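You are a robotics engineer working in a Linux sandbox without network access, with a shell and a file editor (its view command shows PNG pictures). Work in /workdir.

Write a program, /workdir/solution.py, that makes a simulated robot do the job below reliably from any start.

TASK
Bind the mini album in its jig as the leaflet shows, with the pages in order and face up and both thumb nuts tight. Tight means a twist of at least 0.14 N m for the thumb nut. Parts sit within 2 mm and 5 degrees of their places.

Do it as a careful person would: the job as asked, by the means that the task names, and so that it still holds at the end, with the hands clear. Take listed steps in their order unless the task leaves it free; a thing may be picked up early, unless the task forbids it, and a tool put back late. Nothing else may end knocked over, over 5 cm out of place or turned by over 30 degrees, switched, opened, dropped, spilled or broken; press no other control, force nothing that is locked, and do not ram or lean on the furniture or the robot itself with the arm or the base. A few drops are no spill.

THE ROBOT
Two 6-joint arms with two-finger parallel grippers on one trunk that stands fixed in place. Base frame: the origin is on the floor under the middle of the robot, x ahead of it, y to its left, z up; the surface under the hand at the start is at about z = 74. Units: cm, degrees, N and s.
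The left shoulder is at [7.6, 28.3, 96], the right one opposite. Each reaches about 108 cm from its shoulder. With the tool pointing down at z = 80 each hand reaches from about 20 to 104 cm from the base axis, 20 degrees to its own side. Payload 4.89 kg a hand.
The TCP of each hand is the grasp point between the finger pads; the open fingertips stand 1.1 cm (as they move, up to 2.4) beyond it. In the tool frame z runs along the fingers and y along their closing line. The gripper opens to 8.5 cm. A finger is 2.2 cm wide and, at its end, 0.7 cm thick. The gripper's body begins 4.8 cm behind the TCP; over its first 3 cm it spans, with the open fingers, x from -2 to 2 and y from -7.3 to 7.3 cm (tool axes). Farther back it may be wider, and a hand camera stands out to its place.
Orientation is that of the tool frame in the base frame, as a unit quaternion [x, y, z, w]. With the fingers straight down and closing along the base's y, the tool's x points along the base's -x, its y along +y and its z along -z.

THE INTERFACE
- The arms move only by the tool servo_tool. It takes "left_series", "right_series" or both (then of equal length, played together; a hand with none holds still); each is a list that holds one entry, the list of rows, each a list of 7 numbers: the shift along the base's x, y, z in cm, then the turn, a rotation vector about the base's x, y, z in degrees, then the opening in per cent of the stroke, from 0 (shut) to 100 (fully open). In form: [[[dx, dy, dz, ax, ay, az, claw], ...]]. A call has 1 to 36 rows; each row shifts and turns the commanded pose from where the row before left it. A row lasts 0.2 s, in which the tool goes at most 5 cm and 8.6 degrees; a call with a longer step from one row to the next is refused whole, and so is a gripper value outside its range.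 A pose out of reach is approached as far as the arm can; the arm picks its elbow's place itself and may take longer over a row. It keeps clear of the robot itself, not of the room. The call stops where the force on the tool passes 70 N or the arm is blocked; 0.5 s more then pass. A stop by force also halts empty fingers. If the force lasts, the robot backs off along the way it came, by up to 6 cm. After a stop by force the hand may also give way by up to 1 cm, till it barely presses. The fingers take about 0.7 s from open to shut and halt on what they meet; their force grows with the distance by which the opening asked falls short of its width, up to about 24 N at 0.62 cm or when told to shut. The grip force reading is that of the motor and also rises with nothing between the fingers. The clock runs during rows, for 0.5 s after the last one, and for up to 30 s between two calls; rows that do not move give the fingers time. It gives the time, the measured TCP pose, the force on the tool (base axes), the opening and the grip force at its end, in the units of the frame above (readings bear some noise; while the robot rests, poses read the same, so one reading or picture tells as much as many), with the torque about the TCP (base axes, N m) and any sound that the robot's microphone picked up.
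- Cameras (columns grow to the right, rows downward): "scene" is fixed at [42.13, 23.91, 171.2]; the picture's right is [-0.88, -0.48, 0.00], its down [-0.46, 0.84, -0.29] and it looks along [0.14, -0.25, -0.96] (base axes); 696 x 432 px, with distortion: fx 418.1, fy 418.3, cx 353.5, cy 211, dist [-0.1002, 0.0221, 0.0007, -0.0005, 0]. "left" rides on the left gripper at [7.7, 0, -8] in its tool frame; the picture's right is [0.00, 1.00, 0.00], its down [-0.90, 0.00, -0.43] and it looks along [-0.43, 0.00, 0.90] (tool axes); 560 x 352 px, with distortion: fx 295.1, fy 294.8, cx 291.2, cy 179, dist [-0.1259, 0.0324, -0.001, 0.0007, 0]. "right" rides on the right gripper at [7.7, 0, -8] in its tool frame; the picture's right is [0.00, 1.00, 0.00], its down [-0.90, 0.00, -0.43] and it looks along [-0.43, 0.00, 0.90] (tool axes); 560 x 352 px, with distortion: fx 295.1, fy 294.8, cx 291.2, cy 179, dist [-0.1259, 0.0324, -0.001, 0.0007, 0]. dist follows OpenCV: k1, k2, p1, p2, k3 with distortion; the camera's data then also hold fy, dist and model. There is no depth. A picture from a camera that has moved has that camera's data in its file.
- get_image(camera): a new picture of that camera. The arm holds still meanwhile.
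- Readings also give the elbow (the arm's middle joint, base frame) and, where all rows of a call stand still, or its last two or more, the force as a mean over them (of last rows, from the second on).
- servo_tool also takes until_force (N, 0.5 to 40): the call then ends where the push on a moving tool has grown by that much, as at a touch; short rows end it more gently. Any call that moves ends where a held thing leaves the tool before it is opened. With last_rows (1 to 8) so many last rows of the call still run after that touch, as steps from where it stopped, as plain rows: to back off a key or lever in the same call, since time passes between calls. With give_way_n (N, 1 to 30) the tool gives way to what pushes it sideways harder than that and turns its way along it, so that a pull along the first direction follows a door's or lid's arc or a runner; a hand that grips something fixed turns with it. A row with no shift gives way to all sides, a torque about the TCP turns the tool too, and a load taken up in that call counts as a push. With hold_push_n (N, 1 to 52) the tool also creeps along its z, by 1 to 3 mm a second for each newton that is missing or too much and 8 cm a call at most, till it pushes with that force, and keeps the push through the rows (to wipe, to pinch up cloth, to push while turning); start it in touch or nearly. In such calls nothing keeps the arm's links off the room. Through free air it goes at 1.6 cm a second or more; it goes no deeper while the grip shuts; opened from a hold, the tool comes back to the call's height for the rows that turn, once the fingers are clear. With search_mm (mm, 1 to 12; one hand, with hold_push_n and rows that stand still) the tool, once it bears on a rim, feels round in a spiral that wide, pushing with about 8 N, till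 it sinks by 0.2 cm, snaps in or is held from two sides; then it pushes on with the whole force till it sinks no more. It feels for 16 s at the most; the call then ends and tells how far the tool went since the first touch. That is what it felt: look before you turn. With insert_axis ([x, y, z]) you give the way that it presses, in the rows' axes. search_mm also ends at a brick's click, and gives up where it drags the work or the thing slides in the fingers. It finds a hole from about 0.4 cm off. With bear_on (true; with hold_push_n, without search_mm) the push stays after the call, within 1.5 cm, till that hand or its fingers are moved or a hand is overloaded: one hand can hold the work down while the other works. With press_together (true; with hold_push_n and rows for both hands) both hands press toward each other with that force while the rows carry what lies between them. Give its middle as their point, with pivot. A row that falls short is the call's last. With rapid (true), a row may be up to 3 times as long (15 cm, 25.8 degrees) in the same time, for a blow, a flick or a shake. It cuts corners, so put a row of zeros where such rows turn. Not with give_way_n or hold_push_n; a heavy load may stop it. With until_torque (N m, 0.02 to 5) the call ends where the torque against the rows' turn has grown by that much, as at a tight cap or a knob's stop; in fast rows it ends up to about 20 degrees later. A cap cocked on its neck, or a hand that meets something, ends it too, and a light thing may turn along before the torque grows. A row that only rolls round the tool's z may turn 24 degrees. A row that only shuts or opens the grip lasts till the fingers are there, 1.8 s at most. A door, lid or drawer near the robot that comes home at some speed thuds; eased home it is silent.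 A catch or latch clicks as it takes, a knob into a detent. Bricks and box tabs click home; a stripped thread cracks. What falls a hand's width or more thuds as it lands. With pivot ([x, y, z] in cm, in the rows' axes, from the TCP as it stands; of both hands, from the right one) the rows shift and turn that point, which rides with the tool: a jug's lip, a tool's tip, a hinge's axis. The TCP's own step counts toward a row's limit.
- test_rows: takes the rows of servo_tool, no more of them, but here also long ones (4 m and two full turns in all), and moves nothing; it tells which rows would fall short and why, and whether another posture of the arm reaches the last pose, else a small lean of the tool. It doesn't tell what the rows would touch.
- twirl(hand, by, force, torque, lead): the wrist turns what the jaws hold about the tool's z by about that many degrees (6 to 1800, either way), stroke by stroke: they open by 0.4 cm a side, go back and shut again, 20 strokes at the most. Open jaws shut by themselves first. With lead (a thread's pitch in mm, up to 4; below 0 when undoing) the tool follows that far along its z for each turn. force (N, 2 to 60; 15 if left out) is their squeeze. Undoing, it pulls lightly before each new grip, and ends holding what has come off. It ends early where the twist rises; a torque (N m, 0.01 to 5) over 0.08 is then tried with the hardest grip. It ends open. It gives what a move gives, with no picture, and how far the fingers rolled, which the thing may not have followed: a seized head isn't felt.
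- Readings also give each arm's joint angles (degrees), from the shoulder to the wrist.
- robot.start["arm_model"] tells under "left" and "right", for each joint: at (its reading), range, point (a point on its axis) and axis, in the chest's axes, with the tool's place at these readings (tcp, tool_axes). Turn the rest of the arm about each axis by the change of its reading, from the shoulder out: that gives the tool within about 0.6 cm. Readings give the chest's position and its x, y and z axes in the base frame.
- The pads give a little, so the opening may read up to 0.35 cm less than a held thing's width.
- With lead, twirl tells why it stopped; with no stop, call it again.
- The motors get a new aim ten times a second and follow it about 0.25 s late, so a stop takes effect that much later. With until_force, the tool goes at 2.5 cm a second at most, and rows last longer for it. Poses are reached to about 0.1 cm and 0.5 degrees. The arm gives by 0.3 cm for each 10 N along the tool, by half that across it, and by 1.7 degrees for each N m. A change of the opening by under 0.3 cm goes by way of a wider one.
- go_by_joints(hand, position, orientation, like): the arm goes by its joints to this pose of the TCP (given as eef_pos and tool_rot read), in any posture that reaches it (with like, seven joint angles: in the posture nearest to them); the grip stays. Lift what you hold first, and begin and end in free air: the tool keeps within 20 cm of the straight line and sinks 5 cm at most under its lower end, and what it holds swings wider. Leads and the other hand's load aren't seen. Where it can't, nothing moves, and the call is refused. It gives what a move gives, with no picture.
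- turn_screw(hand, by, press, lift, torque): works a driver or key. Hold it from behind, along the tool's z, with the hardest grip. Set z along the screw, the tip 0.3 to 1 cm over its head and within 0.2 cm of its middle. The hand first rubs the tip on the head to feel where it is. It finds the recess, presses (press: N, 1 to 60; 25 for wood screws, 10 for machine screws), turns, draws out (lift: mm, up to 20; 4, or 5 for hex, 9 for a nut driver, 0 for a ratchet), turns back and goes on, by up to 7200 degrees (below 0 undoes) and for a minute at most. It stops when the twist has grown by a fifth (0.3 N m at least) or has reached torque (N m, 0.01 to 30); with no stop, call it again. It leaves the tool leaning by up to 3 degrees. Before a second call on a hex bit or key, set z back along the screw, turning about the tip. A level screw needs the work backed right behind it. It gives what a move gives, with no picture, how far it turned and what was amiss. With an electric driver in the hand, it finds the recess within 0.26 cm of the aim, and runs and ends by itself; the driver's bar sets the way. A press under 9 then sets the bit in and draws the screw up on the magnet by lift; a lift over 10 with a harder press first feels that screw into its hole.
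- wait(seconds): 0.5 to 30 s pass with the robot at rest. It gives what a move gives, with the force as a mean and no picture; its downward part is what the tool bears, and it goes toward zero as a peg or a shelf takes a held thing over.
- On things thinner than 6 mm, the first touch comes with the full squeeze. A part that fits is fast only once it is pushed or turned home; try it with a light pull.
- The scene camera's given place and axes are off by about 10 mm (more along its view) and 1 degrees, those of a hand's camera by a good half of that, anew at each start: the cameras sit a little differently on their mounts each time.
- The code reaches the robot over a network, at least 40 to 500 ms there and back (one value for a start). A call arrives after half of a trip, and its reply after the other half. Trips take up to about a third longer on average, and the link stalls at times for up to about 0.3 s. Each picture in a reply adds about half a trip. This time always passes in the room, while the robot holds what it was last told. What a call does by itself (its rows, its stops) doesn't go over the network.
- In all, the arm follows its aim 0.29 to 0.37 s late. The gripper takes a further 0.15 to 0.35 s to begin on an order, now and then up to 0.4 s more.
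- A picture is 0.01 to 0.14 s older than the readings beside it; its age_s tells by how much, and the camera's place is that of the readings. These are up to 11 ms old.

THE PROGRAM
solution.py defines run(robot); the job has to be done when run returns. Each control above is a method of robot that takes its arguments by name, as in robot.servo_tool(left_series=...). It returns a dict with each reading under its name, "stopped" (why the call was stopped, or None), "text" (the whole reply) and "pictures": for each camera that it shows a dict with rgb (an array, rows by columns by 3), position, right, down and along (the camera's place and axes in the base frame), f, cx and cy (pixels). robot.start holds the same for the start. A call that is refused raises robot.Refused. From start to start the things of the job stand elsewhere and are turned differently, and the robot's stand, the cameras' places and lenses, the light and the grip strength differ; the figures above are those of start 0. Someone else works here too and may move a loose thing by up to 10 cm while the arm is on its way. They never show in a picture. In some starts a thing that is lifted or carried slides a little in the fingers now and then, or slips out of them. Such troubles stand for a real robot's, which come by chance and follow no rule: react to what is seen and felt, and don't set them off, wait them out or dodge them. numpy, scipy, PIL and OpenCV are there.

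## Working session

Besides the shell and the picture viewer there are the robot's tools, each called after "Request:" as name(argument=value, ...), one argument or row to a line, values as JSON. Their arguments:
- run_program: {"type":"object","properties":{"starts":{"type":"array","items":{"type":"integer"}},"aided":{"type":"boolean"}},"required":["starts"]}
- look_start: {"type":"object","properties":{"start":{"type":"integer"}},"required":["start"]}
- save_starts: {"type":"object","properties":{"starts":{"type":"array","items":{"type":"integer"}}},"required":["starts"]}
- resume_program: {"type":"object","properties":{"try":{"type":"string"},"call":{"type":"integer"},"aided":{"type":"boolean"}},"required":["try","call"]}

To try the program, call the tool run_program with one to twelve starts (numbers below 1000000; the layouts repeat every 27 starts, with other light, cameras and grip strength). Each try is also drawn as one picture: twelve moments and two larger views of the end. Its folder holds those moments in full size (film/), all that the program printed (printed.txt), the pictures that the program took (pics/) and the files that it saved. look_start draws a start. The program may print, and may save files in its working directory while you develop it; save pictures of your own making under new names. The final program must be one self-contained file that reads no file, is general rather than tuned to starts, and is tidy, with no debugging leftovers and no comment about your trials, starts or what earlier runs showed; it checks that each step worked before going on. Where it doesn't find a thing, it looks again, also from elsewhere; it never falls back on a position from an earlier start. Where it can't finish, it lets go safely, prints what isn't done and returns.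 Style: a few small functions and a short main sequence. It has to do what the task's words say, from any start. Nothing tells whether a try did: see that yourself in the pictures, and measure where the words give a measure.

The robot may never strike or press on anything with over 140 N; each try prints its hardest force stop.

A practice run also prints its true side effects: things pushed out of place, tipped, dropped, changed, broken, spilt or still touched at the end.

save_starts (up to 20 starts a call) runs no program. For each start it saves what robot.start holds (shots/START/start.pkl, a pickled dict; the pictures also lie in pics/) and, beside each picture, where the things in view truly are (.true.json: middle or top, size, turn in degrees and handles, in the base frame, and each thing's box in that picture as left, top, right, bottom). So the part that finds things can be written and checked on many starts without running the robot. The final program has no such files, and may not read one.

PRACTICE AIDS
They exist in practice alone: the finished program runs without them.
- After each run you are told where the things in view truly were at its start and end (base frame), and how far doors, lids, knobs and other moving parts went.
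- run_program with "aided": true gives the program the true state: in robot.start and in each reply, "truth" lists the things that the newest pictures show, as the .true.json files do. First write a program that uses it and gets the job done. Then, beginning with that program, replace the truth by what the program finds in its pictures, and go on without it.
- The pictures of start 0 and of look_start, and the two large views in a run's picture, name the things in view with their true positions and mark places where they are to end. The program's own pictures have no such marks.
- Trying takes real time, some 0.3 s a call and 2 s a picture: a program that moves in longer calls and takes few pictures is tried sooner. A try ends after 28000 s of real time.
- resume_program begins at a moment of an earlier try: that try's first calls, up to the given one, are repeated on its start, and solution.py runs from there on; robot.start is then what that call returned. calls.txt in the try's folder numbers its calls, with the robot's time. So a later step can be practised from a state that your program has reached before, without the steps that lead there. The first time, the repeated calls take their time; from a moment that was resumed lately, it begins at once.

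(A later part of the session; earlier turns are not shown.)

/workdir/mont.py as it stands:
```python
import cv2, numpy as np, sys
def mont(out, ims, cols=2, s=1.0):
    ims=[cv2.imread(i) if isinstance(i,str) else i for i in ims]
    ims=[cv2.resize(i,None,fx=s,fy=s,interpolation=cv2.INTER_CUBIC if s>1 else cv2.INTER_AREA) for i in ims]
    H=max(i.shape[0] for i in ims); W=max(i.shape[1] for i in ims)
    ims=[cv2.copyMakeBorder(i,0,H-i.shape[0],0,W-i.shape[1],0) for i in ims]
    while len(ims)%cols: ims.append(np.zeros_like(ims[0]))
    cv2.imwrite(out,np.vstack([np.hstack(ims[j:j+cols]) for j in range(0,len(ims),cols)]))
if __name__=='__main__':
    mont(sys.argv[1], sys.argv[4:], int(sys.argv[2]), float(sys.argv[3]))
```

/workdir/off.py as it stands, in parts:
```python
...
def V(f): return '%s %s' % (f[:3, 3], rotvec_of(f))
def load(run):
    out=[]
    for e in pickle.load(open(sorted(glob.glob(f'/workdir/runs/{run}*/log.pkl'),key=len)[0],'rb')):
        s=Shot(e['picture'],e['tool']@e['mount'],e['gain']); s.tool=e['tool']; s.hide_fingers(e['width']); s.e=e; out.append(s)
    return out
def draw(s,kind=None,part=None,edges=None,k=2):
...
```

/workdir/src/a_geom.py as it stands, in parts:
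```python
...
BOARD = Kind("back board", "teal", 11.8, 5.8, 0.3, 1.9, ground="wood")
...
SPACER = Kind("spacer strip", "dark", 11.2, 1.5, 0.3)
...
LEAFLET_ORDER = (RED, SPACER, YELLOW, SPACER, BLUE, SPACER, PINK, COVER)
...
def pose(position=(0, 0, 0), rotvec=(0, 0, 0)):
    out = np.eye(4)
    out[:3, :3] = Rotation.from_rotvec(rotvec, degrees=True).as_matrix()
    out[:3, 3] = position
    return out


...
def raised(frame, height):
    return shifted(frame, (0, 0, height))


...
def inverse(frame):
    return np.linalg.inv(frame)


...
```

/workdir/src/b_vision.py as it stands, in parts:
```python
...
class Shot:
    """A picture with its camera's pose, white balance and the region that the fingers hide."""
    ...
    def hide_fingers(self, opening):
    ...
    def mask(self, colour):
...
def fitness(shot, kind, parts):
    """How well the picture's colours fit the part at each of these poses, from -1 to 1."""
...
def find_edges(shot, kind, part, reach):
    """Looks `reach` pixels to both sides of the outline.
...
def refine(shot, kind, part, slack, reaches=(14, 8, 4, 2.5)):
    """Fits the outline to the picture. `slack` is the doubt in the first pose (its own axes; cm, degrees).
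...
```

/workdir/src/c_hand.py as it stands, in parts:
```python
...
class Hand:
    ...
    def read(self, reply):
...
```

```bash
cd /workdir; cat dev.py; echo ------; cat full.py; echo ------; cat exp5.py; echo -----; cat sum.py; echo -----; cat off.py; echo ----; nproc
```

```text
# ---- development only
import pickle as _pk, time as _time, traceback as _tb
np.set_printoptions(precision=2, suppress=True, linewidth=200)
LOG = []
_look = Hand.look
def _look2(self):
    s = _look(self)
    import sys
    LOG.append(dict(who=sys._getframe(1).f_code.co_name, side=self.side, picture=s.picture, tool=s.tool, mount=self.mount, gain=self.gain, width=self.width))
    return s
Hand.look = _look2
def P(f):
    return '[%.2f %.2f %.2f | %.1f t%.1f]' % (*f[:3, 3], yaw_of(f), tilt_of(f))
def V(f):
    return '%s %s' % (f[:3, 3], rotvec_of(f))
NOTES = []
def say(*w): NOTES.append(' '.join(map(str, w)))
def state(tag, h):
    say(tag, h.tool[:3, 3], 'F', h.force, 'w', h.width, (h.stopped or '')[:90])
def save():
    _pk.dump(LOG, open('log.pkl', 'wb')); open('notes.txt', 'w').write('\n'.join(NOTES) + '\n')
def note(*w):
    say(*w)
    if w[0] == 'TROUBLE': print(str(w[1])[:70])
    if LOG: LOG[-1].setdefault('notes', []).append(' '.join(map(str, w)))

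CALLS = [0]
SNAPS = {}
class Counted:
    def __init__(self, robot): self._r = robot; self.start = robot.start; self.Refused = robot.Refused
    def __getattr__(self, name):
        f = getattr(self._r, name)
        def call(**kw):
            CALLS[0] += 1
            return f(**kw)
        return call
def mark(bench, label):
    for o in bench.overviews: o.masks = {}
    ix = {h: i for i, h in enumerate(bench.hands)}
    d = dict(hands=[{k: v for k, v in vars(h).items() if k != 'robot'} for h in bench.hands],
             board={ix[h]: b for h, b in bench.board.items()}, busy=ix.get(bench.busy),
             stack=[k.name for k in bench.stack], seen={k.name: list(v) for k, v in bench.seen.items()},
             rest={k: v for k, v in vars(bench).items() if k not in ('robot', 'hands', 'board', 'busy', 'stack', 'seen', 'overviews')},
             over=[(o.picture, o.tool, o.camera, o.gain, o.hidden) for o in bench.overviews])
    SNAPS[CALLS[0]] = _pk.dumps(d)
    say('MARK', CALLS[0], label)
def restore(robot, run, call):
    d = _pk.loads(_pk.load(open(f'/workdir/runs/{run}/snaps.pkl', 'rb'))[call])
    CALLS[0] = call
    kinds = {k.name: k for k in (*LEAFLET_ORDER, NUT, BOARD)}
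    bench = Bench.__new__(Bench); bench.robot = robot; bench.hands = []
    for v in d['hands']:
        h = Hand.__new__(Hand); vars(h).update(v); h.robot = robot; bench.hands.append(h)
    bench.board = {bench.hands[i]: b for i, b in d['board'].items()}
    bench.busy = None if d['busy'] is None else bench.hands[d['busy']]
    bench.stack = [kinds[n] for n in d['stack']]; bench.seen = {kinds[n]: v for n, v in d['seen'].items()}
    vars(bench).update(d['rest']); bench.overviews = []
    for pic, tool, cam, gain, hid in d['over']:
        o = Shot(pic, cam, gain); o.tool = tool; o.hidden = hid; bench.overviews.append(o)
    return bench
real_run = run
def _marked(f, label):
    def g(bench, *a):
        mark(bench, '%s %s t=%.0f cpu=%.0f' % (label, getattr(a[0], 'name', a[0]), max(h.reply.get('t', 0) for h in bench.hands), _time.process_time()))
        return f(bench, *a)
    return g
add_to_stack, fasten = _marked(add_to_stack, 'add'), _marked(fasten, 'fasten')
def go_on(bench):
    for kind in LEAFLET_ORDER[len(bench.stack):]: add_to_stack(bench, kind)
    hands = [fasten(bench, post) for post in (0, 1)[len(bench.nuts_on):]]
    clear_away(bench)
def run(robot):
    try: main(Counted(robot))
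    except Exception: print(_tb.format_exc())
    finally:
        save(); _pk.dump(SNAPS, open('snaps.pkl', 'wb'))
------

def main(robot):
    if RESUME: go_on(restore(robot, *RESUME))
    else: real_run(robot)
------
def main(robot):
    bench = restore(robot, *RESUME)
    hand = bench.hands[1]; hand.read(robot.start); hand.aim = hand.tool; bench.busy = hand
    def show(tag):
        print(tag, 'yaw %.1f' % hand.lean_and_yaw(hand.tool)[3], hand.tool[:3, 3], 'F', hand.force, 'T', hand.reply['left_wrist_torque'], 'w', hand.width, hand.reply['left_grasp_force'], 't', hand.reply['t'], (hand.stopped or '')[:60], [l for l in hand.text.split('\n') if 'sound' in l])
    show('start')
    def stroke(limit, n=20, step=2.5, push=5):
        rows = [[0, 0, 0, 0, 0, 0, 0]] * 3 + [[0, 0, 0, 0, 0, -step, 0]] * n
        hand.opening = 0
        hand.send(rows, hold_push_n=push, until_torque=limit); hand.aim = hand.tool
        show('stroke %.2f' % limit)
    for limit in (0.18, 0.18, 0.16):
        hand.grip(NUT_OPEN)
        tool = nut_tool(bench.on_cover(hand, 0), hand.lean_and_yaw(hand.tool)[3]); hand.move(tool, still=1); hand.home_in(tool, 0.08); show('open')
        hand.grip(0); show('shut')
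        stroke(limit)
        hand.read(robot.wait(seconds=1.0)); show('wait')
    print(hand.text[:900])
    let_go(hand); print(nut_gap(bench, hand, 0))
-----
import sys,re,glob
for r in sorted(glob.glob('/workdir/runs/'+sys.argv[1]+'*')):
    print('==',r.split('/')[-1]); cur=''; odd=False
    full=len(sys.argv)>2
    def flush():
        if cur and (odd or full): print(cur)
    for l in open(r+'/notes.txt'):
        l=l.strip(); n=[float(x) for x in re.findall(r'-?\d+\.?\d*',l)]
        if l.startswith('MARK'): flush(); cur='@%s %s'%(l.split()[1],' '.join(l.split()[2:4])); odd=False; looks=0
        elif not cur:
            if l.startswith('mount') and n[-1]>0.25: print(l)
        elif l.startswith('look'):
            cur+=' | look [%.1f %.1f %.2f y%.0f t%.0f] a%.2f f%.2f'%tuple(n[-7:]); looks+=1; odd|=n[-2]<0.8 or (looks>1 and 'nut' not in l) or n[-3]>1
        elif l.startswith('held'): cur+=' held %.1f %.1f %.1f r%.0f %.0f a%.2f'%(*n[:5],n[6]); odd|=max(map(abs,n[:3]))>0.3 or n[6]<0.6
        elif l.startswith('gap'): cur+=' gap%.1f t%.0f'%(n[0],n[1])
        elif l.startswith('work'): cur+=' w%.1f'%n[0]
        elif l.startswith('stack'): cur+=' st z%.2f r%.0f %.0f a%.2f f%.2f'%(n[2],n[3],n[4],n[6],n[7]); odd|=n[2]>0.3 or n[6]<0.6 or n[7]<0.65
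        elif l.startswith('TROU'): cur+=' !!'+l[8:60]; odd=True
        elif l.startswith('SHORT'): cur+=' SHORT'; odd=True
        elif l.startswith('nut '): cur+=' nut z%.2f a%.2f f%.2f'%(n[2],n[6],n[7]); odd|=n[6]<0.7
        elif l.startswith('twirl'): cur+=' tw%.0f%s'%(n[0],'' if 'rose' in l else '?'+l[-10:]); odd|='rose' not in l or n[0]>100
        elif l.startswith('stroke'): cur+='.'
        elif l.startswith(('touch','sunk','laid')): cur+=' '+l[:11].split('[')[0].strip(); odd|=l.startswith(('sunk','touch [','touch a'))
        elif l.startswith('x '): cur+=' <'+l[2:]+'>'; odd=True
    flush()
-----
import pickle,glob,sys,time
for _f in sorted(glob.glob('/workdir/src/*.py')): exec(open(_f).read())
from mont import mont
np.set_printoptions(precision=2,suppress=True,linewidth=190)
def P(f): return '[%.2f %.2f %.2f | %.1f t%.1f]' % (*f[:3, 3], yaw_of(f), tilt_of(f))
def V(f): return '%s %s' % (f[:3, 3], rotvec_of(f))
def load(run):
    out=[]
    for e in pickle.load(open(sorted(glob.glob(f'/workdir/runs/{run}*/log.pkl'),key=len)[0],'rb')):
        s=Shot(e['picture'],e['tool']@e['mount'],e['gain']); s.tool=e['tool']; s.hide_fingers(e['width']); s.e=e; out.append(s)
    return out
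def draw(s,kind=None,part=None,edges=None,k=2):
    im=cv2.resize(s.picture['rgb'][...,::-1],None,fx=k,fy=k,interpolation=cv2.INTER_CUBIC)
    for c in cv2.findContours(cv2.resize(s.hidden,None,fx=k,fy=k),cv2.RETR_EXTERNAL,cv2.CHAIN_APPROX_SIMPLE)[0]: cv2.polylines(im,[c],True,(255,0,255),1)
    if part is not None:
        for u in s.project(apply(part,outline(kind)[0])): cv2.circle(im,tuple(np.round((u+.5)*k-.5).astype(int).tolist()),1,(0,255,0),-1)
    if edges is not None:
        for u in edges[1]: cv2.circle(im,tuple(np.round((u+.5)*k-.5).astype(int).tolist()),1,(0,0,255),-1)
    return im
----
2
```

```bash
cd /workdir; cat runs/022_start23/notes.txt | cut -c1-200 | sed -n 1,120p; cat runs/022_start23/printed.txt; ls runs/022_start23
```

```text
mount left [-0.09 -0.33 -1.19] [-0.55 -0.31  0.23] [86.05 7.97 75.46 | -90.0 t0.0] 0.1
mount right [-0.78 -0.03 -0.6 ] [-0.21  0.16 -0.41] [86.10 7.96 75.50 | -90.0 t0.0] 0.08
red page [82.85 -20.04 75.40 | 90.0 t0.0]
spacer strip [102.35 -20.04 75.40 | 90.0 t0.0] [99.80 29.97 75.40 | 75.0 t0.0] [96.85 -20.04 75.40 | 90.0 t0.0]
yellow page [93.05 32.22 75.40 | -105.0 t0.0]
blue page [76.80 36.97 75.40 | -105.0 t0.0]
pink page [85.05 34.72 75.40 | 75.0 t0.0]
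cover [88.60 -20.04 75.40 | -90.0 t0.0]
thumb nut [78.30 -6.53 75.40 | 0.0 t0.0] [69.80 9.97 75.40 | 0.0 t0.0]
MARK 43 add red page t=66 cpu=12
look red page [79.52 -19.83 75.40 | -90.2 t0.0] 0.94 1.0
lean 2 12
above [ 0.1   0.08 -0.11] [ 79.49 -20.5   78.24] F [ 0.7 -0.1 -0.1] w 6.51 
grip [ 79.43 -20.14  76.76] F [-0.03 -0.08  0.12] w 5.22 
carried [86.1   7.77 81.38] F [ 0.  -1.  -0.5] w 5.22 
held [ 0.05 -0.04 -0.3 ] [ 1.82  1.39 -0.06] 0.88 [0.09 0.01 1.67] 5.22
gap 0.47 11.3 0.7
work_down 1.50 [86.07  7.81 79.31] F [0.  0.7 1. ] w 5.22 stopped in row 8 (right hand): the force on the tool changed by as much as was asked; the 
work_down -0.04 [86.15  7.65 77.77] F [-0.2 -0.4  0.9] w 5.22 
stack [ 0.06 -0.03  0.07] [ 0.75 -0.19 -0.22] 0.92 0.94
MARK 62 add spacer strip t=103 cpu=12
look spacer strip [102.31 -20.02 75.50 | -90.3 t0.0] 0.96 0.96
lean 16 8
above [ 0.01 -0.07 -0.03] [101.19 -20.65  78.67] F [ 0.5  0.3 -0.5] w 2.8 
touch [101.57 -20.4   77.32] F [-0.2 -0.6  1. ] w 2.8 stopped in row 4 (right hand): the force on the tool changed by as much as was asked; the 
touch again [101.65 -20.47  77.24] F [ 0.8 -0.3  0.2] w 2.06 stopped in row 1 (right hand): the force on the tool changed by as much as was asked; the 
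grip [101.65 -20.48  77.28] F [0.08 0.01 0.6 ] w 1.52 
carried [87.21  7.45 82.02] F [0.5 0.5 0.5] w 1.52 
held [-0.07 -0.08 -0.12] [ 0.37  0.45 -0.84] 0.85 [-0.26 -0.02  2.04] 1.52
gap 1.07 17.4 4.0
work_down -0.02 [87.47  7.46 78.95] F [-0.3  0.4  0.2] w 1.52 
stack [ 0.02 -0.44  0.46] [-5.48 -0.81 -0.6 ] 0.7 0.86
work_down -0.09 [87.69  7.75 78.6 ] F [-0.6  0.5  0. ] w 0.0 
stack [-0.03 -0.41  0.45] [-6.25 -1.5  -1.48] 0.67 0.85
look spacer strip [87.97 8.83 77.78 | -90.2 t10.9] 0.64 0.83
look spacer strip [99.91 30.05 75.45 | -107.1 t0.0] 1.0 0.92
lean 8 0
above [ 0.07 -0.03 -0.01] [99.44 30.18 78.8 ] F [-0.7 -0.2 -0.9] w 2.83 
grip [99.67 30.03 77.21] F [-0.11 -0.02  0.25] w 1.52 
carried [87.95  7.74 81.64] F [ 0.9  0.1 -0.2] w 1.52 
held [-0.01  0.06 -0.02] [ 0.85 -0.03  0.29] 0.64 [0.09 0.04 1.8 ] 1.52
gap 0.89 7.1 6.5
work_down 1.70 [87.66  7.91 80.33] F [ 0.1 -0.2  0.8] w 1.52 stopped in row 5 (left hand): the force on the tool changed by as much as was asked; the c
work_down 0.77 [87.67  7.88 79.4 ] F [-0.4  0.5  1.8] w 1.52 stopped in row 6 (left hand): the force on the tool changed by as much as was asked; the c
work_down 0.03 [87.68  7.84 78.66] F [0.  0.1 1.1] w 1.52 
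stack [ 0.   -0.06  0.43] [-12.15  -0.09   0.01] 0.79 0.36
look spacer strip [87.88 7.95 76.20 | -89.9 t1.0] 0.83 0.81
stack [-0.01 -0.05  0.42] [-12.26   0.06   0.12] 0.72 0.35
look spacer strip [87.88 7.79 75.99 | -89.9 t0.6] 0.78 0.77
stack [-0.   -0.05  0.4 ] [-12.27   0.02   0.17] 0.71 0.36
look spacer strip [87.86 7.97 76.13 | -89.9 t2.2] 0.81 0.82
stack [-0.   -0.06  0.44] [-12.28  -0.09   0.19] 0.78 0.34
look spacer strip [87.90 7.95 76.11 | -89.9 t2.3] 0.77 0.8
stack [ 0.   -0.05  0.43] [-12.08   0.05   0.08] 0.68 0.35
look spacer strip [87.89 8.04 75.82 | -89.9 t7.4] 0.81 0.74
stack [-0.01 -0.05  0.41] [-12.27  -0.12   0.1 ] 0.75 0.34
look spacer strip [87.87 7.73 75.82 | -89.9 t1.8] 0.81 0.79
stack [ 0.   -0.06  0.45] [-12.52  -0.23  -0.1 ] 0.75 0.37
Stopped because the spacer strip did not get onto the posts. Not done: spacer strip, yellow page, spacer strip, blue page, spacer strip, pink page, cover, thumb nut, thumb nut.
calls.txt
film
film.png
log.pkl
notes.txt
pics
printed.txt
snaps.pkl
solution.py
```

```bash
cd /workdir; cat mont.py; cat > /tmp/v.py <<'E'
exec(open('/workdir/off.py').read())
L=load('022_start23')
ix=[i for i,s in enumerate(L) if s.e['who'] in('look_at_stack','locate_flat','in_hand')]
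for i in ix: print(i,L[i].e['who'],L[i].e.get('notes',[''])[0][:90])
E
python3 /tmp/v.py
```

```text
import cv2, numpy as np, sys
def mont(out, ims, cols=2, s=1.0):
    ims=[cv2.imread(i) if isinstance(i,str) else i for i in ims]
    ims=[cv2.resize(i,None,fx=s,fy=s,interpolation=cv2.INTER_CUBIC if s>1 else cv2.INTER_AREA) for i in ims]
    H=max(i.shape[0] for i in ims); W=max(i.shape[1] for i in ims)
    ims=[cv2.copyMakeBorder(i,0,H-i.shape[0],0,W-i.shape[1],0) for i in ims]
    while len(ims)%cols: ims.append(np.zeros_like(ims[0]))
    cv2.imwrite(out,np.vstack([np.hstack(ims[j:j+cols]) for j in range(0,len(ims),cols)]))
if __name__=='__main__':
    mont(sys.argv[1], sys.argv[4:], int(sys.argv[2]), float(sys.argv[3]))
20 locate_flat 
21 locate_flat look red page [79.52 -19.83 75.40 | -90.2 t0.0] 0.94 1.0
22 in_hand held [ 0.05 -0.04 -0.3 ] [ 1.82  1.39 -0.06] 0.88 [0.09 0.01 1.67] 5.22
23 look_at_stack stack [ 0.06 -0.03  0.07] [ 0.75 -0.19 -0.22] 0.92 0.94
24 locate_flat look spacer strip [102.31 -20.02 75.50 | -90.3 t0.0] 0.96 0.96
25 in_hand held [-0.07 -0.08 -0.12] [ 0.37  0.45 -0.84] 0.85 [-0.26 -0.02  2.04] 1.52
26 look_at_stack stack [ 0.02 -0.44  0.46] [-5.48 -0.81 -0.6 ] 0.7 0.86
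27 look_at_stack stack [-0.03 -0.41  0.45] [-6.25 -1.5  -1.48] 0.67 0.85
29 locate_flat look spacer strip [87.97 8.83 77.78 | -90.2 t10.9] 0.64 0.83
30 locate_flat look spacer strip [99.91 30.05 75.45 | -107.1 t0.0] 1.0 0.92
31 in_hand held [-0.01  0.06 -0.02] [ 0.85 -0.03  0.29] 0.64 [0.09 0.04 1.8 ] 1.52
32 look_at_stack stack [ 0.   -0.06  0.43] [-12.15  -0.09   0.01] 0.79 0.36
34 locate_flat look spacer strip [87.88 7.95 76.20 | -89.9 t1.0] 0.83 0.81
35 look_at_stack stack [-0.01 -0.05  0.42] [-12.26   0.06   0.12] 0.72 0.35
37 locate_flat look spacer strip [87.88 7.79 75.99 | -89.9 t0.6] 0.78 0.77
38 look_at_stack stack [-0.   -0.05  0.4 ] [-12.27   0.02   0.17] 0.71 0.36
40 locate_flat look spacer strip [87.86 7.97 76.13 | -89.9 t2.2] 0.81 0.82
41 look_at_stack stack [-0.   -0.06  0.44] [-12.28  -0.09   0.19] 0.78 0.34
43 locate_flat look spacer strip [87.90 7.95 76.11 | -89.9 t2.3] 0.77 0.8
44 look_at_stack stack [ 0.   -0.05  0.43] [-12.08   0.05   0.08] 0.68 0.35
46 locate_flat look spacer strip [87.89 8.04 75.82 | -89.9 t7.4] 0.81 0.74
47 look_at_stack stack [-0.01 -0.05  0.41] [-12.27  -0.12   0.1 ] 0.75 0.34
49 locate_flat look spacer strip [87.87 7.73 75.82 | -89.9 t1.8] 0.81 0.79
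50 look_at_stack stack [ 0.   -0.06  0.45] [-12.52  -0.23  -0.1 ] 0.75 0.37
```

```bash
cd /workdir; cat > /tmp/v.py <<'E'
exec(open('/workdir/off.py').read())
L=load('022_start23')
ims=[]
for i in (23,25,26,27,29,32):
    im=cv2.resize(L[i].picture['rgb'][...,::-1][40:300,120:460],None,fx=2,fy=2,interpolation=cv2.INTER_CUBIC); ims.append(im)
mont('my/s23.png',ims,3)
E
python3 /tmp/v.py
```

```text
(no output)
```

View /workdir/my/s23.png

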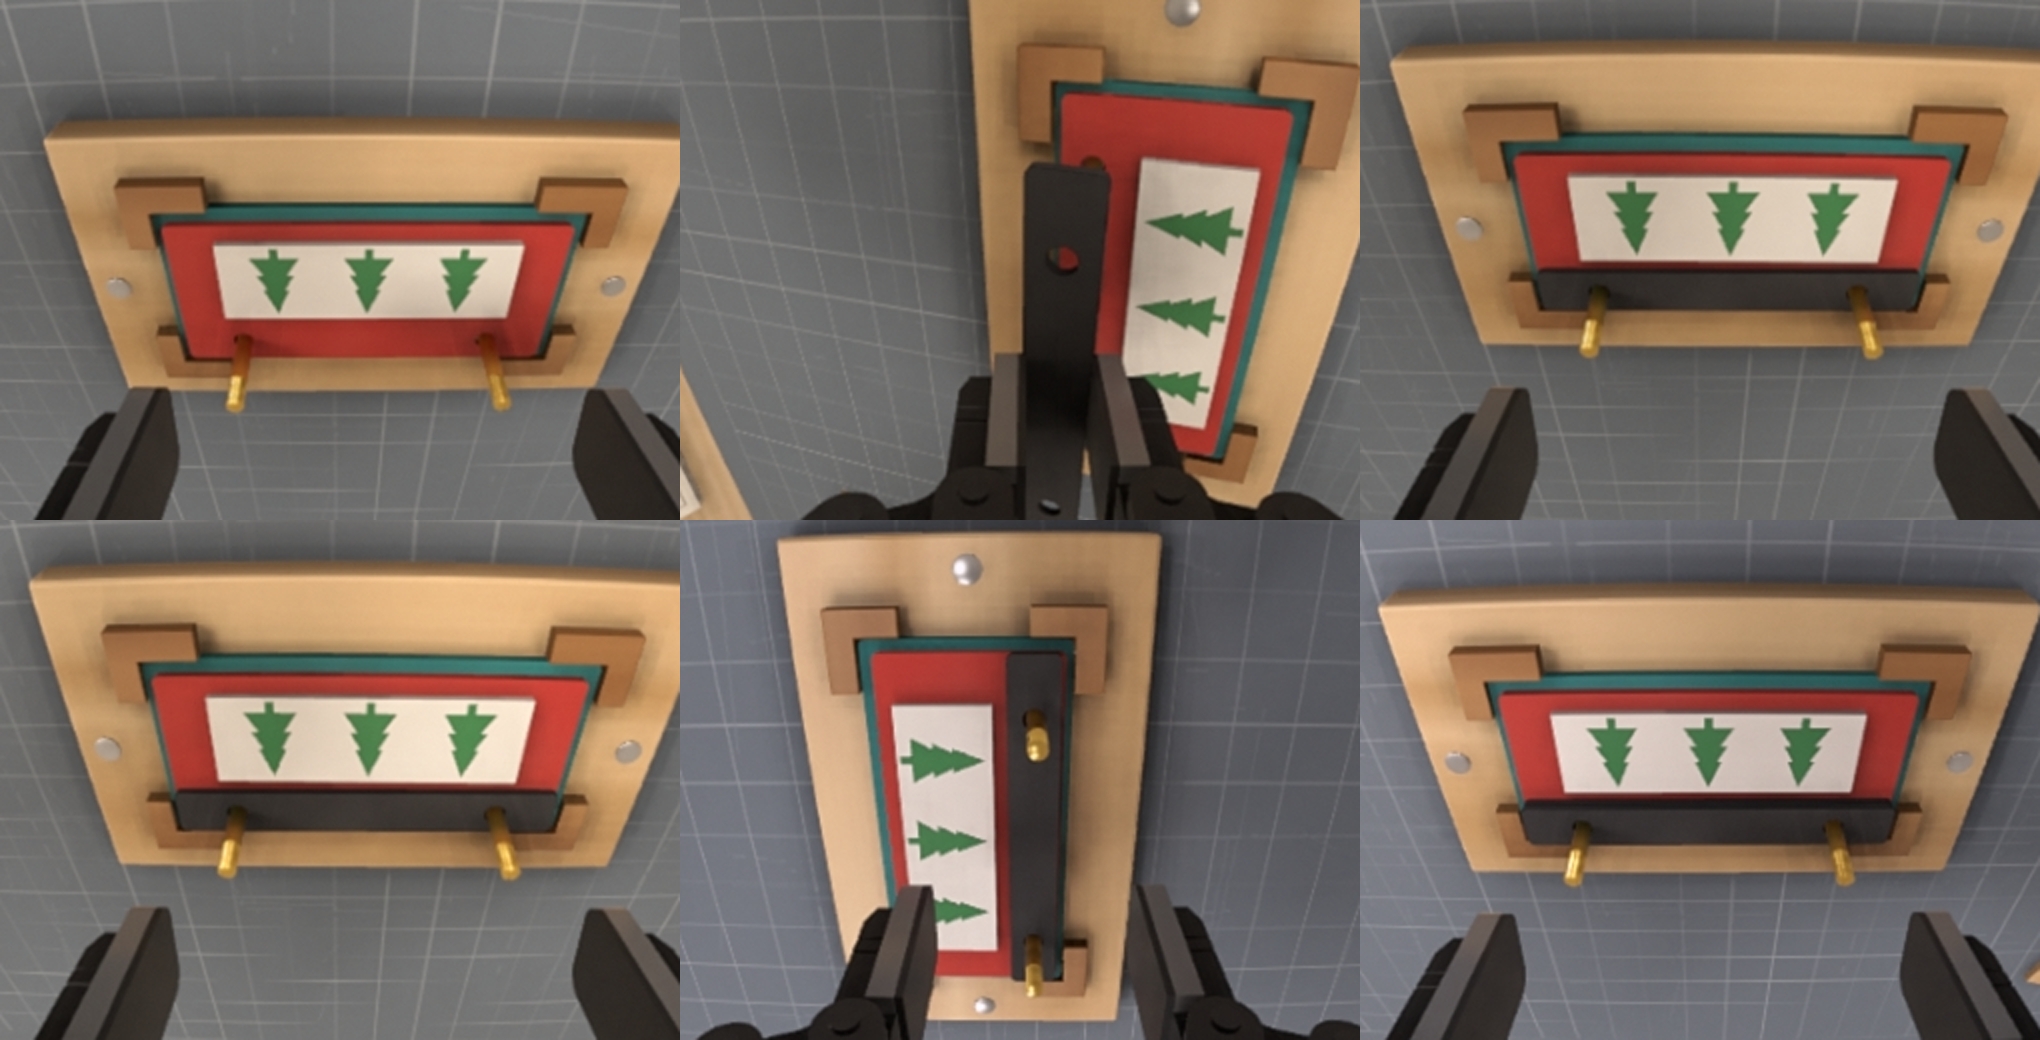

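```bash
cd /workdir; cat > /tmp/v.py <<'E'
exec(open('/workdir/off.py').read())
L=load('022_start23')
sn=pickle.load(open('runs/022_start23/snaps.pkl','rb')); d=pickle.loads(sn[62])
ims=[]
for i in (26,27,32):
    s=L[i]; b=d['board'][0 if s.e['side']=='right' else 1]
    seat=b@pose((0,1.9,0.5))
    part,agree=refine(s,SPACER,seat,(0.05,0.05,0.5,5,5,1),(8,4,2.5))
    print(V(inverse(seat)@part),agree,fitness(s,SPACER,[seat,part]), s.camera[:3,3]-seat[:3,3])
    e=find_edges(s,SPACER,part,4)
    im=draw(s,SPACER,seat,e,4)[560:1000,560:1800]; ims.append(im)
    ims.append(cv2.resize(cv2.cvtColor((s.mask('dark')*255).astype(np.uint8),cv2.COLOR_GRAY2BGR),None,fx=4,fy=4)[560:1000,560:1800])
mont('my/s23.png',ims,2,0.8)
E
python3 /tmp/v.py
```

```text
[ 0.03 -0.06  0.04] [-3.07 -0.09  0.11] 0.620253164556962 [0.84 0.85] [-11.69  -0.81  12.89]
[-0.   -0.05  0.17] [-10.83   0.54   0.38] 0.575 [0.86 0.64] [-11.7   -0.72  12.88]
[ 0.   -0.06  0.43] [-12.15  -0.09   0.01] 0.7875 [0.9  0.36] [-12.43  -0.15  13.13]
```

View /workdir/my/s23.png

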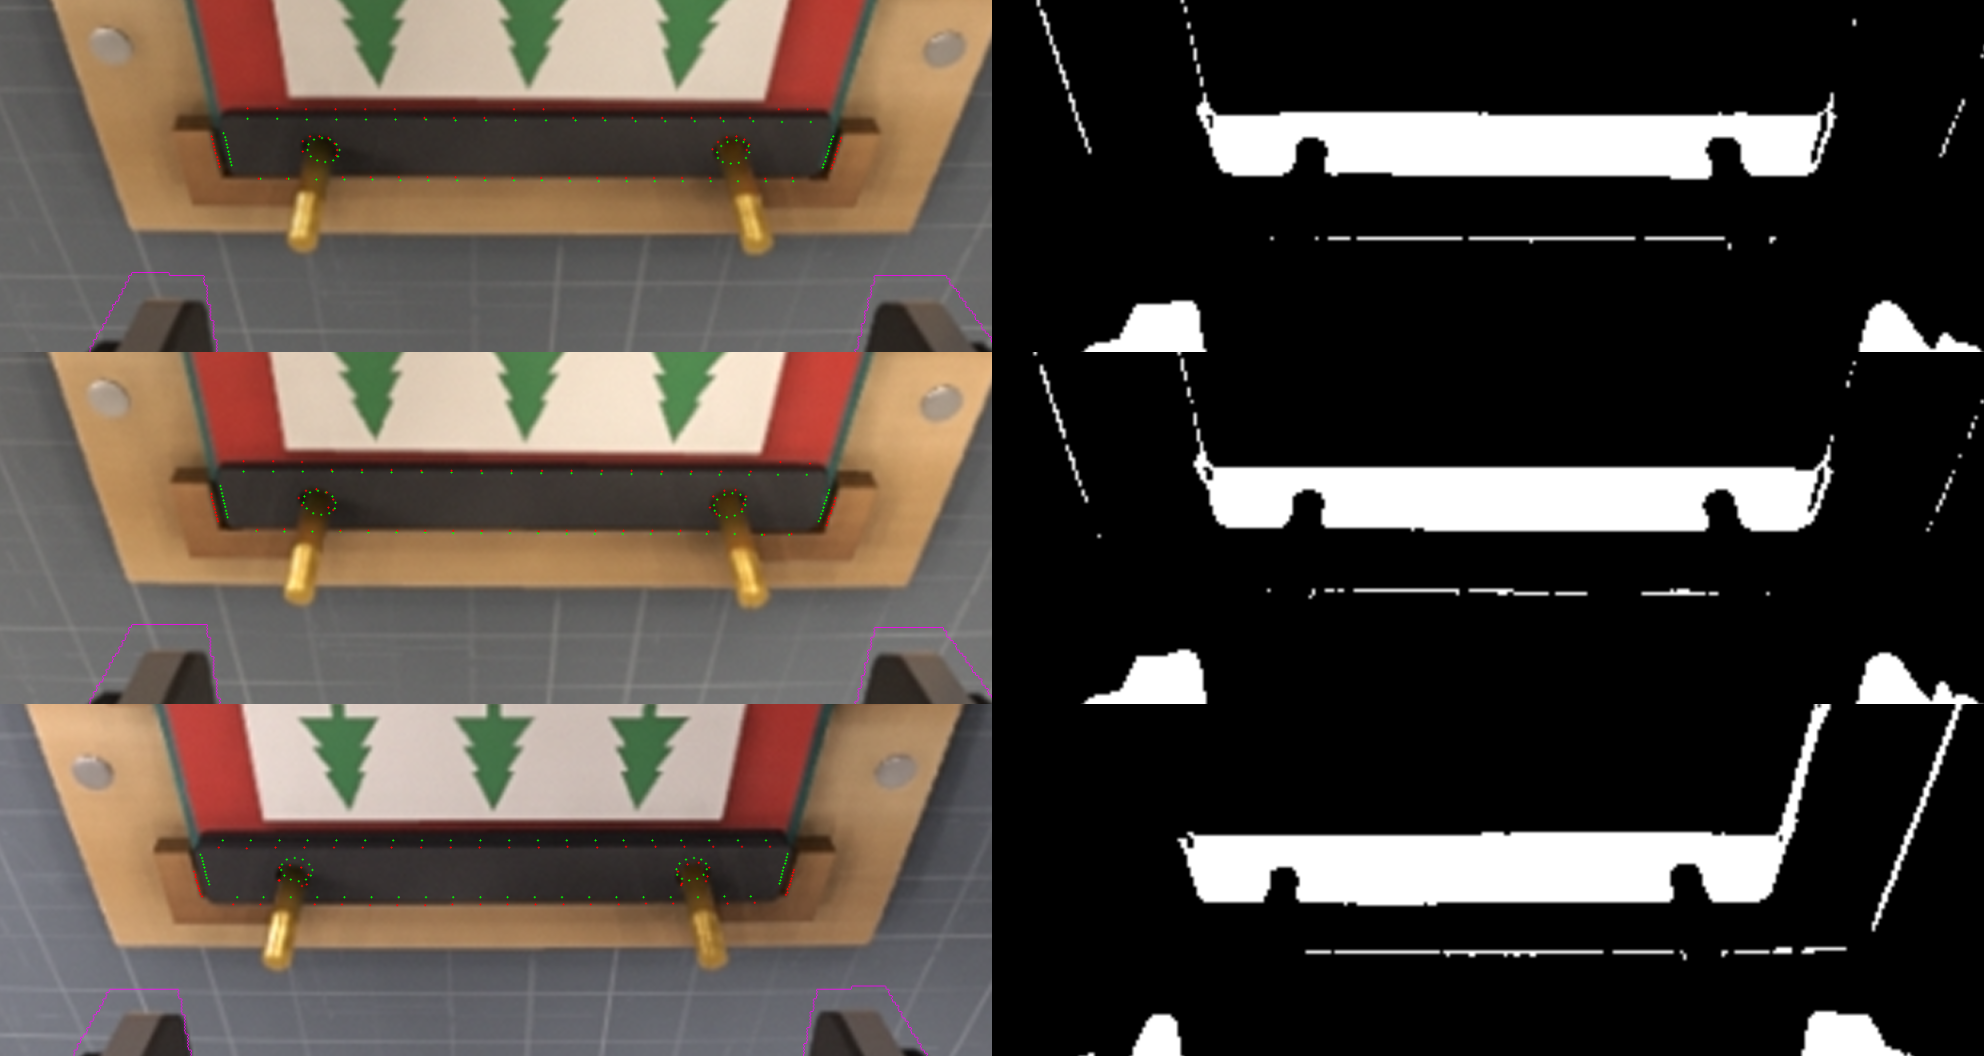

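```bash
cd /workdir; cat > /tmp/v.py <<'E'
exec(open('/workdir/off.py').read())
import os,re
out=[]
for r in sorted(glob.glob('runs/022_*')+glob.glob('runs/021_*')):
    name=os.path.basename(r)
    L=load(name+'/../'+name) if 0 else None
    raw=pickle.load(open(r+'/log.pkl','rb'))
    sn=pickle.load(open(r+'/snaps.pkl','rb')); d=pickle.loads(sn[min(sn)])
    # kind index for every stack note
    idx=[];k=-1
    for l in open(r+'/notes.txt'):
        if l.startswith('MARK'): k+=1
        elif l.startswith('stack'): idx.append(k)
    shots=[e for e in raw if e['who']=='look_at_stack']
    if len(shots)!=len(idx): print(name,'mismatch',len(shots),len(idx)); continue
    for e,k in zip(shots,idx):
        b=d['board'][0 if e['side']=='right' else 1]; kind=LEAFLET_ORDER[k]
        seat=b@pose((0,BOARD.hole_y-kind.hole_y,sum(p.thickness for p in LEAFLET_ORDER[:k+1])))
        out.append((name,k,e,seat))
pickle.dump(out,open('stackshots.pkl','wb')); print(len(out))
E
python3 /tmp/v.py
cat > /tmp/v2.py <<'E'
exec(open('/workdir/off.py').read())
D=pickle.load(open('stackshots.pkl','rb'))
def mk(e):
    s=Shot(e['picture'],e['tool']@e['mount'],e['gain']); s.tool=e['tool']; s.hide_fingers(e['width']); return s
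res={}
for name,k,e,seat in D:
    s=mk(e); kind=LEAFLET_ORDER[k]
    hs=np.arange(-0.6,2.7,0.1)
    f=fitness(s,kind,[raised(seat,h) for h in hs])
    f0=fitness(s,kind,[seat])[0]
    old=[n for n in e['notes'] if n.startswith('stack')][0]
    z=float(re.findall(r'-?\d+\.?\d*',old)[2])
    res.setdefault(kind.name,[]).append((f0,hs[f>f.max()-0.02].mean(),f.max(),z,name,k))
for k,v in res.items():
    a=np.array([x[:4] for x in v]); print(k,len(v),'f0 pct',np.percentile(a[:,0],[10,50,90]),'h',np.percentile(a[:,1],[10,50,90]))
    for x in v:
        if x[0]<0.75 or x[3]>0.3 or abs(x[1])>0.25: print('   f0 %.2f h %.2f fmax %.2f oldz %.2f'%x[:4],x[4:])
E
python3 /tmp/v2.py
```

```text
Traceback (most recent call last):
  File "/tmp/v.py", line 11, in <module>
    for l in open(r+'/notes.txt'):
             ~~~~^^^^^^^^^^^^^^^^
FileNotFoundError: [Errno 2] No such file or directory: 'runs/021_start0/notes.txt'
Traceback (most recent call last):
  File "/tmp/v2.py", line 2, in <module>
    D=pickle.load(open('stackshots.pkl','rb'))
                  ~~~~^^^^^^^^^^^^^^^^^^^^^^^
FileNotFoundError: [Errno 2] No such file or directory: 'stackshots.pkl'
```

```bash
cd /workdir; sed -i "s/+glob.glob('runs\/021_\*')//" /tmp/v.py; python3 /tmp/v.py; python3 /tmp/v2.py
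```

```text
102
red page 12 f0 pct [0.88 0.92 0.95] h [0.05 0.05 0.15]
spacer strip 44 f0 pct [0.79 0.87 0.9 ] h [-0.2  -0.1  -0.01]
   f0 0.87 h -0.10 fmax 0.87 oldz 0.43 ('022_start11', 1)
   f0 0.80 h -0.25 fmax 0.85 oldz -0.02 ('022_start11', 5)
   f0 0.77 h -0.30 fmax 0.88 oldz 0.03 ('022_start15', 1)
   f0 0.87 h -0.10 fmax 0.88 oldz 0.46 ('022_start16', 1)
   f0 0.87 h -0.05 fmax 0.88 oldz 0.48 ('022_start16', 1)
   f0 0.84 h -0.15 fmax 0.89 oldz 0.46 ('022_start23', 1)
   f0 0.86 h -0.15 fmax 0.90 oldz 0.45 ('022_start23', 1)
   f0 0.90 h -0.00 fmax 0.90 oldz 0.43 ('022_start23', 1)
   f0 0.90 h -0.05 fmax 0.90 oldz 0.42 ('022_start23', 1)
   f0 0.90 h -0.05 fmax 0.90 oldz 0.40 ('022_start23', 1)
   f0 0.89 h -0.00 fmax 0.89 oldz 0.44 ('022_start23', 1)
   f0 0.90 h -0.05 fmax 0.90 oldz 0.43 ('022_start23', 1)
   f0 0.89 h -0.05 fmax 0.89 oldz 0.41 ('022_start23', 1)
   f0 0.90 h -0.00 fmax 0.90 oldz 0.45 ('022_start23', 1)
   f0 0.73 h -0.20 fmax 0.80 oldz 0.03 ('022_start5', 5)
yellow page 11 f0 pct [0.82 0.87 0.92] h [0.05 0.1  0.2 ]
blue page 11 f0 pct [0.87 0.89 0.91] h [-0.   -0.    0.05]
pink page 13 f0 pct [0.63 0.88 0.94] h [-0.04  0.1   0.31]
   f0 0.57 h 0.35 fmax 0.78 oldz 0.30 ('022_start16', 6)
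   f0 0.57 h 0.35 fmax 0.80 oldz 0.28 ('022_start2', 6)
cover 11 f0 pct [0.78 0.84 0.86] h [-0.05 -0.    0.05]
```

```bash
cd /workdir; for r in runs/022_*; do echo "== $r"; awk '/MARK.*fasten/{p=1} p' $r/notes.txt | grep -E "^(look|grip|touch|sunk|nut |carried)" | cut -c1-105 | sed 's/stopped in.*//' | head -14 | grep -vE "^carried" | tr '\n' ';' | sed 's/  */ /g; s/thumb nut//g; s/F \[[^]]*\]//g' | cut -c1-900; echo; done
```

```text
== runs/022_start0
look  [84.55 25.10 75.39 | -0.0 t0.0] 1.0 1.0;grip [84.56 24.99 76.7 ]  w 2.2 ;touch -0.22 [67.98 1.7 80.93]  w 2.2 ;sunk -0.57 [68.24 1.88 80.58]  w 2.16 ;nut [-0.03 -0.04 0.47] [0. 0. 0.] 1.0 [1.];nut [-0.02 -0.05 -0.03] [0. 0. 0.] 1.0 [1.];look  [79.42 -4.00 75.24 | 0.0 t0.0] 0.96 0.99;grip [79.44 -4.01 76.7 ]  w 2.16 ;touch -0.57 [67.98 -5.86 80.69]  w 2.16 ;nut [ 0.02 -0. 0.43] [ 0. 0. -0.] 0.92 [1.];nut [-0.02 -0.03 -0.08] [0. 0. 0.] 0.88 [1.];

== runs/022_start11
look  [91.98 0.02 75.24 | 0.0 t0.0] 1.0 0.91;grip [91.49 0.2 76.59]  w 2.17 ;look  [79.12 -16.13 75.31 | 0.0 t0.0] 0.88 0.99;grip [ 79.22 -16.23 76.45]  w 2.17 ;touch -0.13 [83.06 1.64 80.83]  w 2.17 ;sunk -0.53 [83.14 1.86 80.43]  w 2.17 ;nut [-0.02 -0. 0.43] [-0. 0. 0.] 1.0 [1.];nut [-0. -0.03 -0.08] [ 0. 0. -0.] 1.0 [1.];look  [66.13 -7.10 75.31 | -0.0 t0.0] 0.88 0.98;grip [66.1 -7.2 76.66]  w 2.17 ;touch -0.50 [82.87 -5.88 80.67]  w 2.17 ;nut [ 0.04 -0.02 0.31] [ 0. -0. -0.] 0.92 [0.95];

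== runs/022_start14
look  [99.64 7.08 75.26 | -0.0 t0.0] 1.0 0.79;grip [98.88 7.26 76.67]  w 2.2 ;nut [0. 0. 0.] [0. 0. 0.] 0.0 [0.21];look  [62.29 -3.16 75.29 | -0.0 t0.0] 1.0 1.0;grip [62.29 -3.18 76.62]  w 2.14 ;touch -0.48 [82.94 6.8 80.63]  w 2.14 ;nut [-0.01 -0.04 0.38] [ 0. -0. 0.] 0.88 [1.];nut [ 0. -0.02 -0.04] [ 0. -0. -0.] 0.96 [1.];look  [97.86 13.84 75.02 | 0.0 t0.0] 0.29 0.6;look  [98.18 13.55 74.72 | 0.0 t0.0] 0.25 0.59;look  [97.52 13.79 75.55 | 0.0 t0.0] 0.29 0.62;look  [98.02 13.70 75.03 | -0.0 t0.0] 0.33 0.61;

== runs/022_start15
look  [79.75 10.78 75.43 | -0.0 t0.0] 1.0 1.0;grip [79.75 10.77 76.87]  w 2.18 ;touch -0.14 [87.99 1.7 81.15]  w 2.18 ;sunk -0.43 [88.04 1.85 80.86]  w 2.18 ;nut [ 0.03 -0.04 0.4 ] [ 0. -0. -0.] 0.96 [1.];nut [ 0.01 -0.04 -0.11] [ 0. -0. -0.] 0.96 [1.];look  [68.13 -2.36 75.38 | 0.0 t0.0] 1.0 1.0;grip [68.06 -2.26 76.83]  w 2.18 ;touch -0.44 [87.99 -5.8 80.83]  w 2.18 ;nut [-0.06 -0.02 0.37] [0. 0. 0.] 1.0 [1.];nut [-0.04 -0.04 0.04] [0. 0. 0.] 1.0 [1.];

== runs/022_start16
look  [95.70 6.04 75.34 | 0.0 t0.0] 0.88 0.93;grip [95.2 6.27 76.83]  w 2.15 ;look  [76.11 7.01 75.32 | -0.0 t0.0] 0.92 1.0;grip [76.11 7.1 76.62]  w 2.15 ;touch -0.50 [87.97 6.83 80.63]  w 2.15 ;nut [-0.02 -0.04 0.42] [ 0. -0. -0.] 0.96 [1.];nut [ 0.04 -0. -0.01] [-0. 0. -0.] 1.0 [1.];look  [73.38 -5.69 75.26 | -0.0 t0.0] 0.92 0.98;grip [73.33 -5.66 76.62]  w 2.16 ;touch -0.53 [88.02 -0.78 80.61]  w 2.16 ;nut [ 0.02 -0.02 0.41] [ 0. 0. -0.] 1.0 [0.98];nut [-0.03 -0.02 -0. ] [ 0. 0. -0.] 1.0 [0.95];

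== runs/022_start18
look  [96.11 -2.14 75.20 | 0.0 t0.0] 1.0 0.88;grip [95.38 -2.36 76.69]  w 2.15 ;look  [85.85 12.11 75.56 | 0.0 t0.0] 0.88 1.0;grip [85.91 12.07 76.88]  w 2.2 ;touch -0.15 [87.95 1.75 81.13]  w 2.2 ;sunk -0.42 [88.47 1.84 80.86]  w 2.2 ;nut [-0.05 -0.02 0.36] [ 0. -0. 0.] 0.92 [1.];nut [-0. -0.03 -0.08] [ 0. -0. -0.] 0.92 [0.99];look  [75.28 -10.17 75.30 | -0.0 t0.0] 0.88 1.0;grip [ 75.24 -10.03 76.57]  w 2.18 ;touch 0.07 [87.97 -5.61 81.13]  w 2.18 ;sunk -0.34 [88.05 -5.75 80.72]  w 2.18 ;

== runs/022_start2
look  [82.85 12.60 75.28 | 0.0 t0.0] 0.92 1.0;grip [82.9 12.5 76.58]  w 2.14 ;touch -0.18 [78.14 1.8 80.9 ]  w 2.14 ;sunk -0.43 [78.75 1.75 80.65]  w 2.14 ;nut [-0.01 0.03 0.46] [-0. -0. -0.] 0.67 [1.];nut [-0.12 -0.01 0.23] [ 0. -0. 0.] 0.92 [0.99];nut [ 0.03 -0.02 -0.04] [ 0. -0. -0.] 0.96 [1.];look  [87.07 4.58 75.29 | 0.0 t0.0] 0.92 1.0;grip [87.16 4.43 76.51]  w 2.17 ;touch -0.21 [78.15 -5.9 80.8 ]  w 2.17 ;sunk -0.54 [78.1 -5.77 80.47]  w 2.17 ;nut [-0. -0.01 0.51] [ 0. -0. 0.] 0.96 [1.];

== runs/022_start23

== runs/022_start3
look  [81.98 10.39 75.33 | -0.0 t0.0] 0.88 1.0;grip [81.96 10.31 76.54]  w 2.15 ;touch -0.26 [78.02 1.72 80.78]  w 2.15 ;sunk -0.33 [78.06 1.81 80.71]  w 2.15 ;nut [0.02 0.02 0.36] [-0. -0. 0.] 0.67 [0.99];nut [0. 0. 0.] [ 0. 0. -0.] 0.0 [0.07];look  [82.19 -14.41 75.22 | 0.0 t0.0] 0.92 1.0;grip [ 82.23 -14.41 76.62]  w 2.17 ;touch -0.75 [78.18 1.89 80.4 ]  w 2.17 ;nut [-0.09 0.02 0.48] [-0. 0. 0.] 0.29 [0.9];look  [76.36 -1.69 78.58 | 0.0 t0.0] 0.88 0.98;touch [76.46 -1.71 80.1 ]  w 3.51 ;

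== runs/022_start5
look  [94.81 -0.21 75.37 | 0.0 t0.0] 1.0 0.89;grip [94.23 -0.47 76.7 ]  w 2.16 ;look  [91.25 -13.95 75.29 | -0.0 t0.0] 0.92 1.0;grip [ 91.15 -14.08 76.63]  w 2.13 ;touch -0.12 [82.93 1.59 81.04]  w 2.13 ;sunk -0.54 [82.97 1.85 80.62]  w 2.13 ;nut [ 0.05 -0.03 0.42] [ 0. -0. -0.] 0.92 [1.];nut [ 0.01 -0.03 -0.05] [ 0. -0. -0.] 0.92 [1.];look  [76.68 -15.60 75.32 | 0.0 t0.0] 0.88 1.0;grip [ 76.68 -15.49 76.66]  w 2.16 ;touch -0.49 [83.09 -5.77 80.66]  w 2.16 ;nut [-0.03 -0.02 0.47] [ 0. -0. 0.] 0.92 [0.98];

== runs/022_start6
look  [99.07 19.30 75.37 | 0.0 t0.0] 1.0 0.9;grip [98.77 19.38 76.79]  w 2.23 ;look  [91.01 14.97 75.36 | -0.0 t0.0] 1.0 0.99;grip [91.01 14.95 76.7 ]  w 2.16 ;touch -0.47 [82.9 6.74 80.68]  w 2.16 ;nut [ 0.05 -0.03 0.29] [ 0. -0. -0.] 0.96 [0.99];nut [ 0.02 -0.04 -0.02] [ 0. -0. -0.] 1.0 [1.];nut [ 0.01 0. -0.11] [-0. 0. 0.] 1.0 [1.];nut [-0. -0.04 -0.05] [ 0. -0. -0.] 0.96 [1.];

== runs/022_start9
look  [53.77 25.65 75.34 | -0.0 t0.0] 0.96 1.0;grip [53.83 25.63 76.77]  w 2.14 ;touch -0.06 [73.17 6.82 81.16]  w 2.14 ;sunk -0.44 [73.02 6.9 80.78]  w 2.14 ;nut [0.01 0.01 0.37] [-0. 0. -0.] 0.96 [1.];nut [ 0.03 -0.02 -0.06] [ 0. 0. -0.] 1.0 [0.99];look  [57.62 -8.82 75.32 | -0.0 t0.0] 0.88 1.0;grip [57.71 -8.89 76.83]  w 2.16 ;touch -0.51 [73.02 -0.87 80.8 ]  w 2.16 ;nut [ 0.01 -0.03 0.46] [ 0. -0. -0.] 1.0 [1.];nut [-0.05 -0.03 -0.03] [ 0. -0. 0.] 0.88 [0.99];
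```

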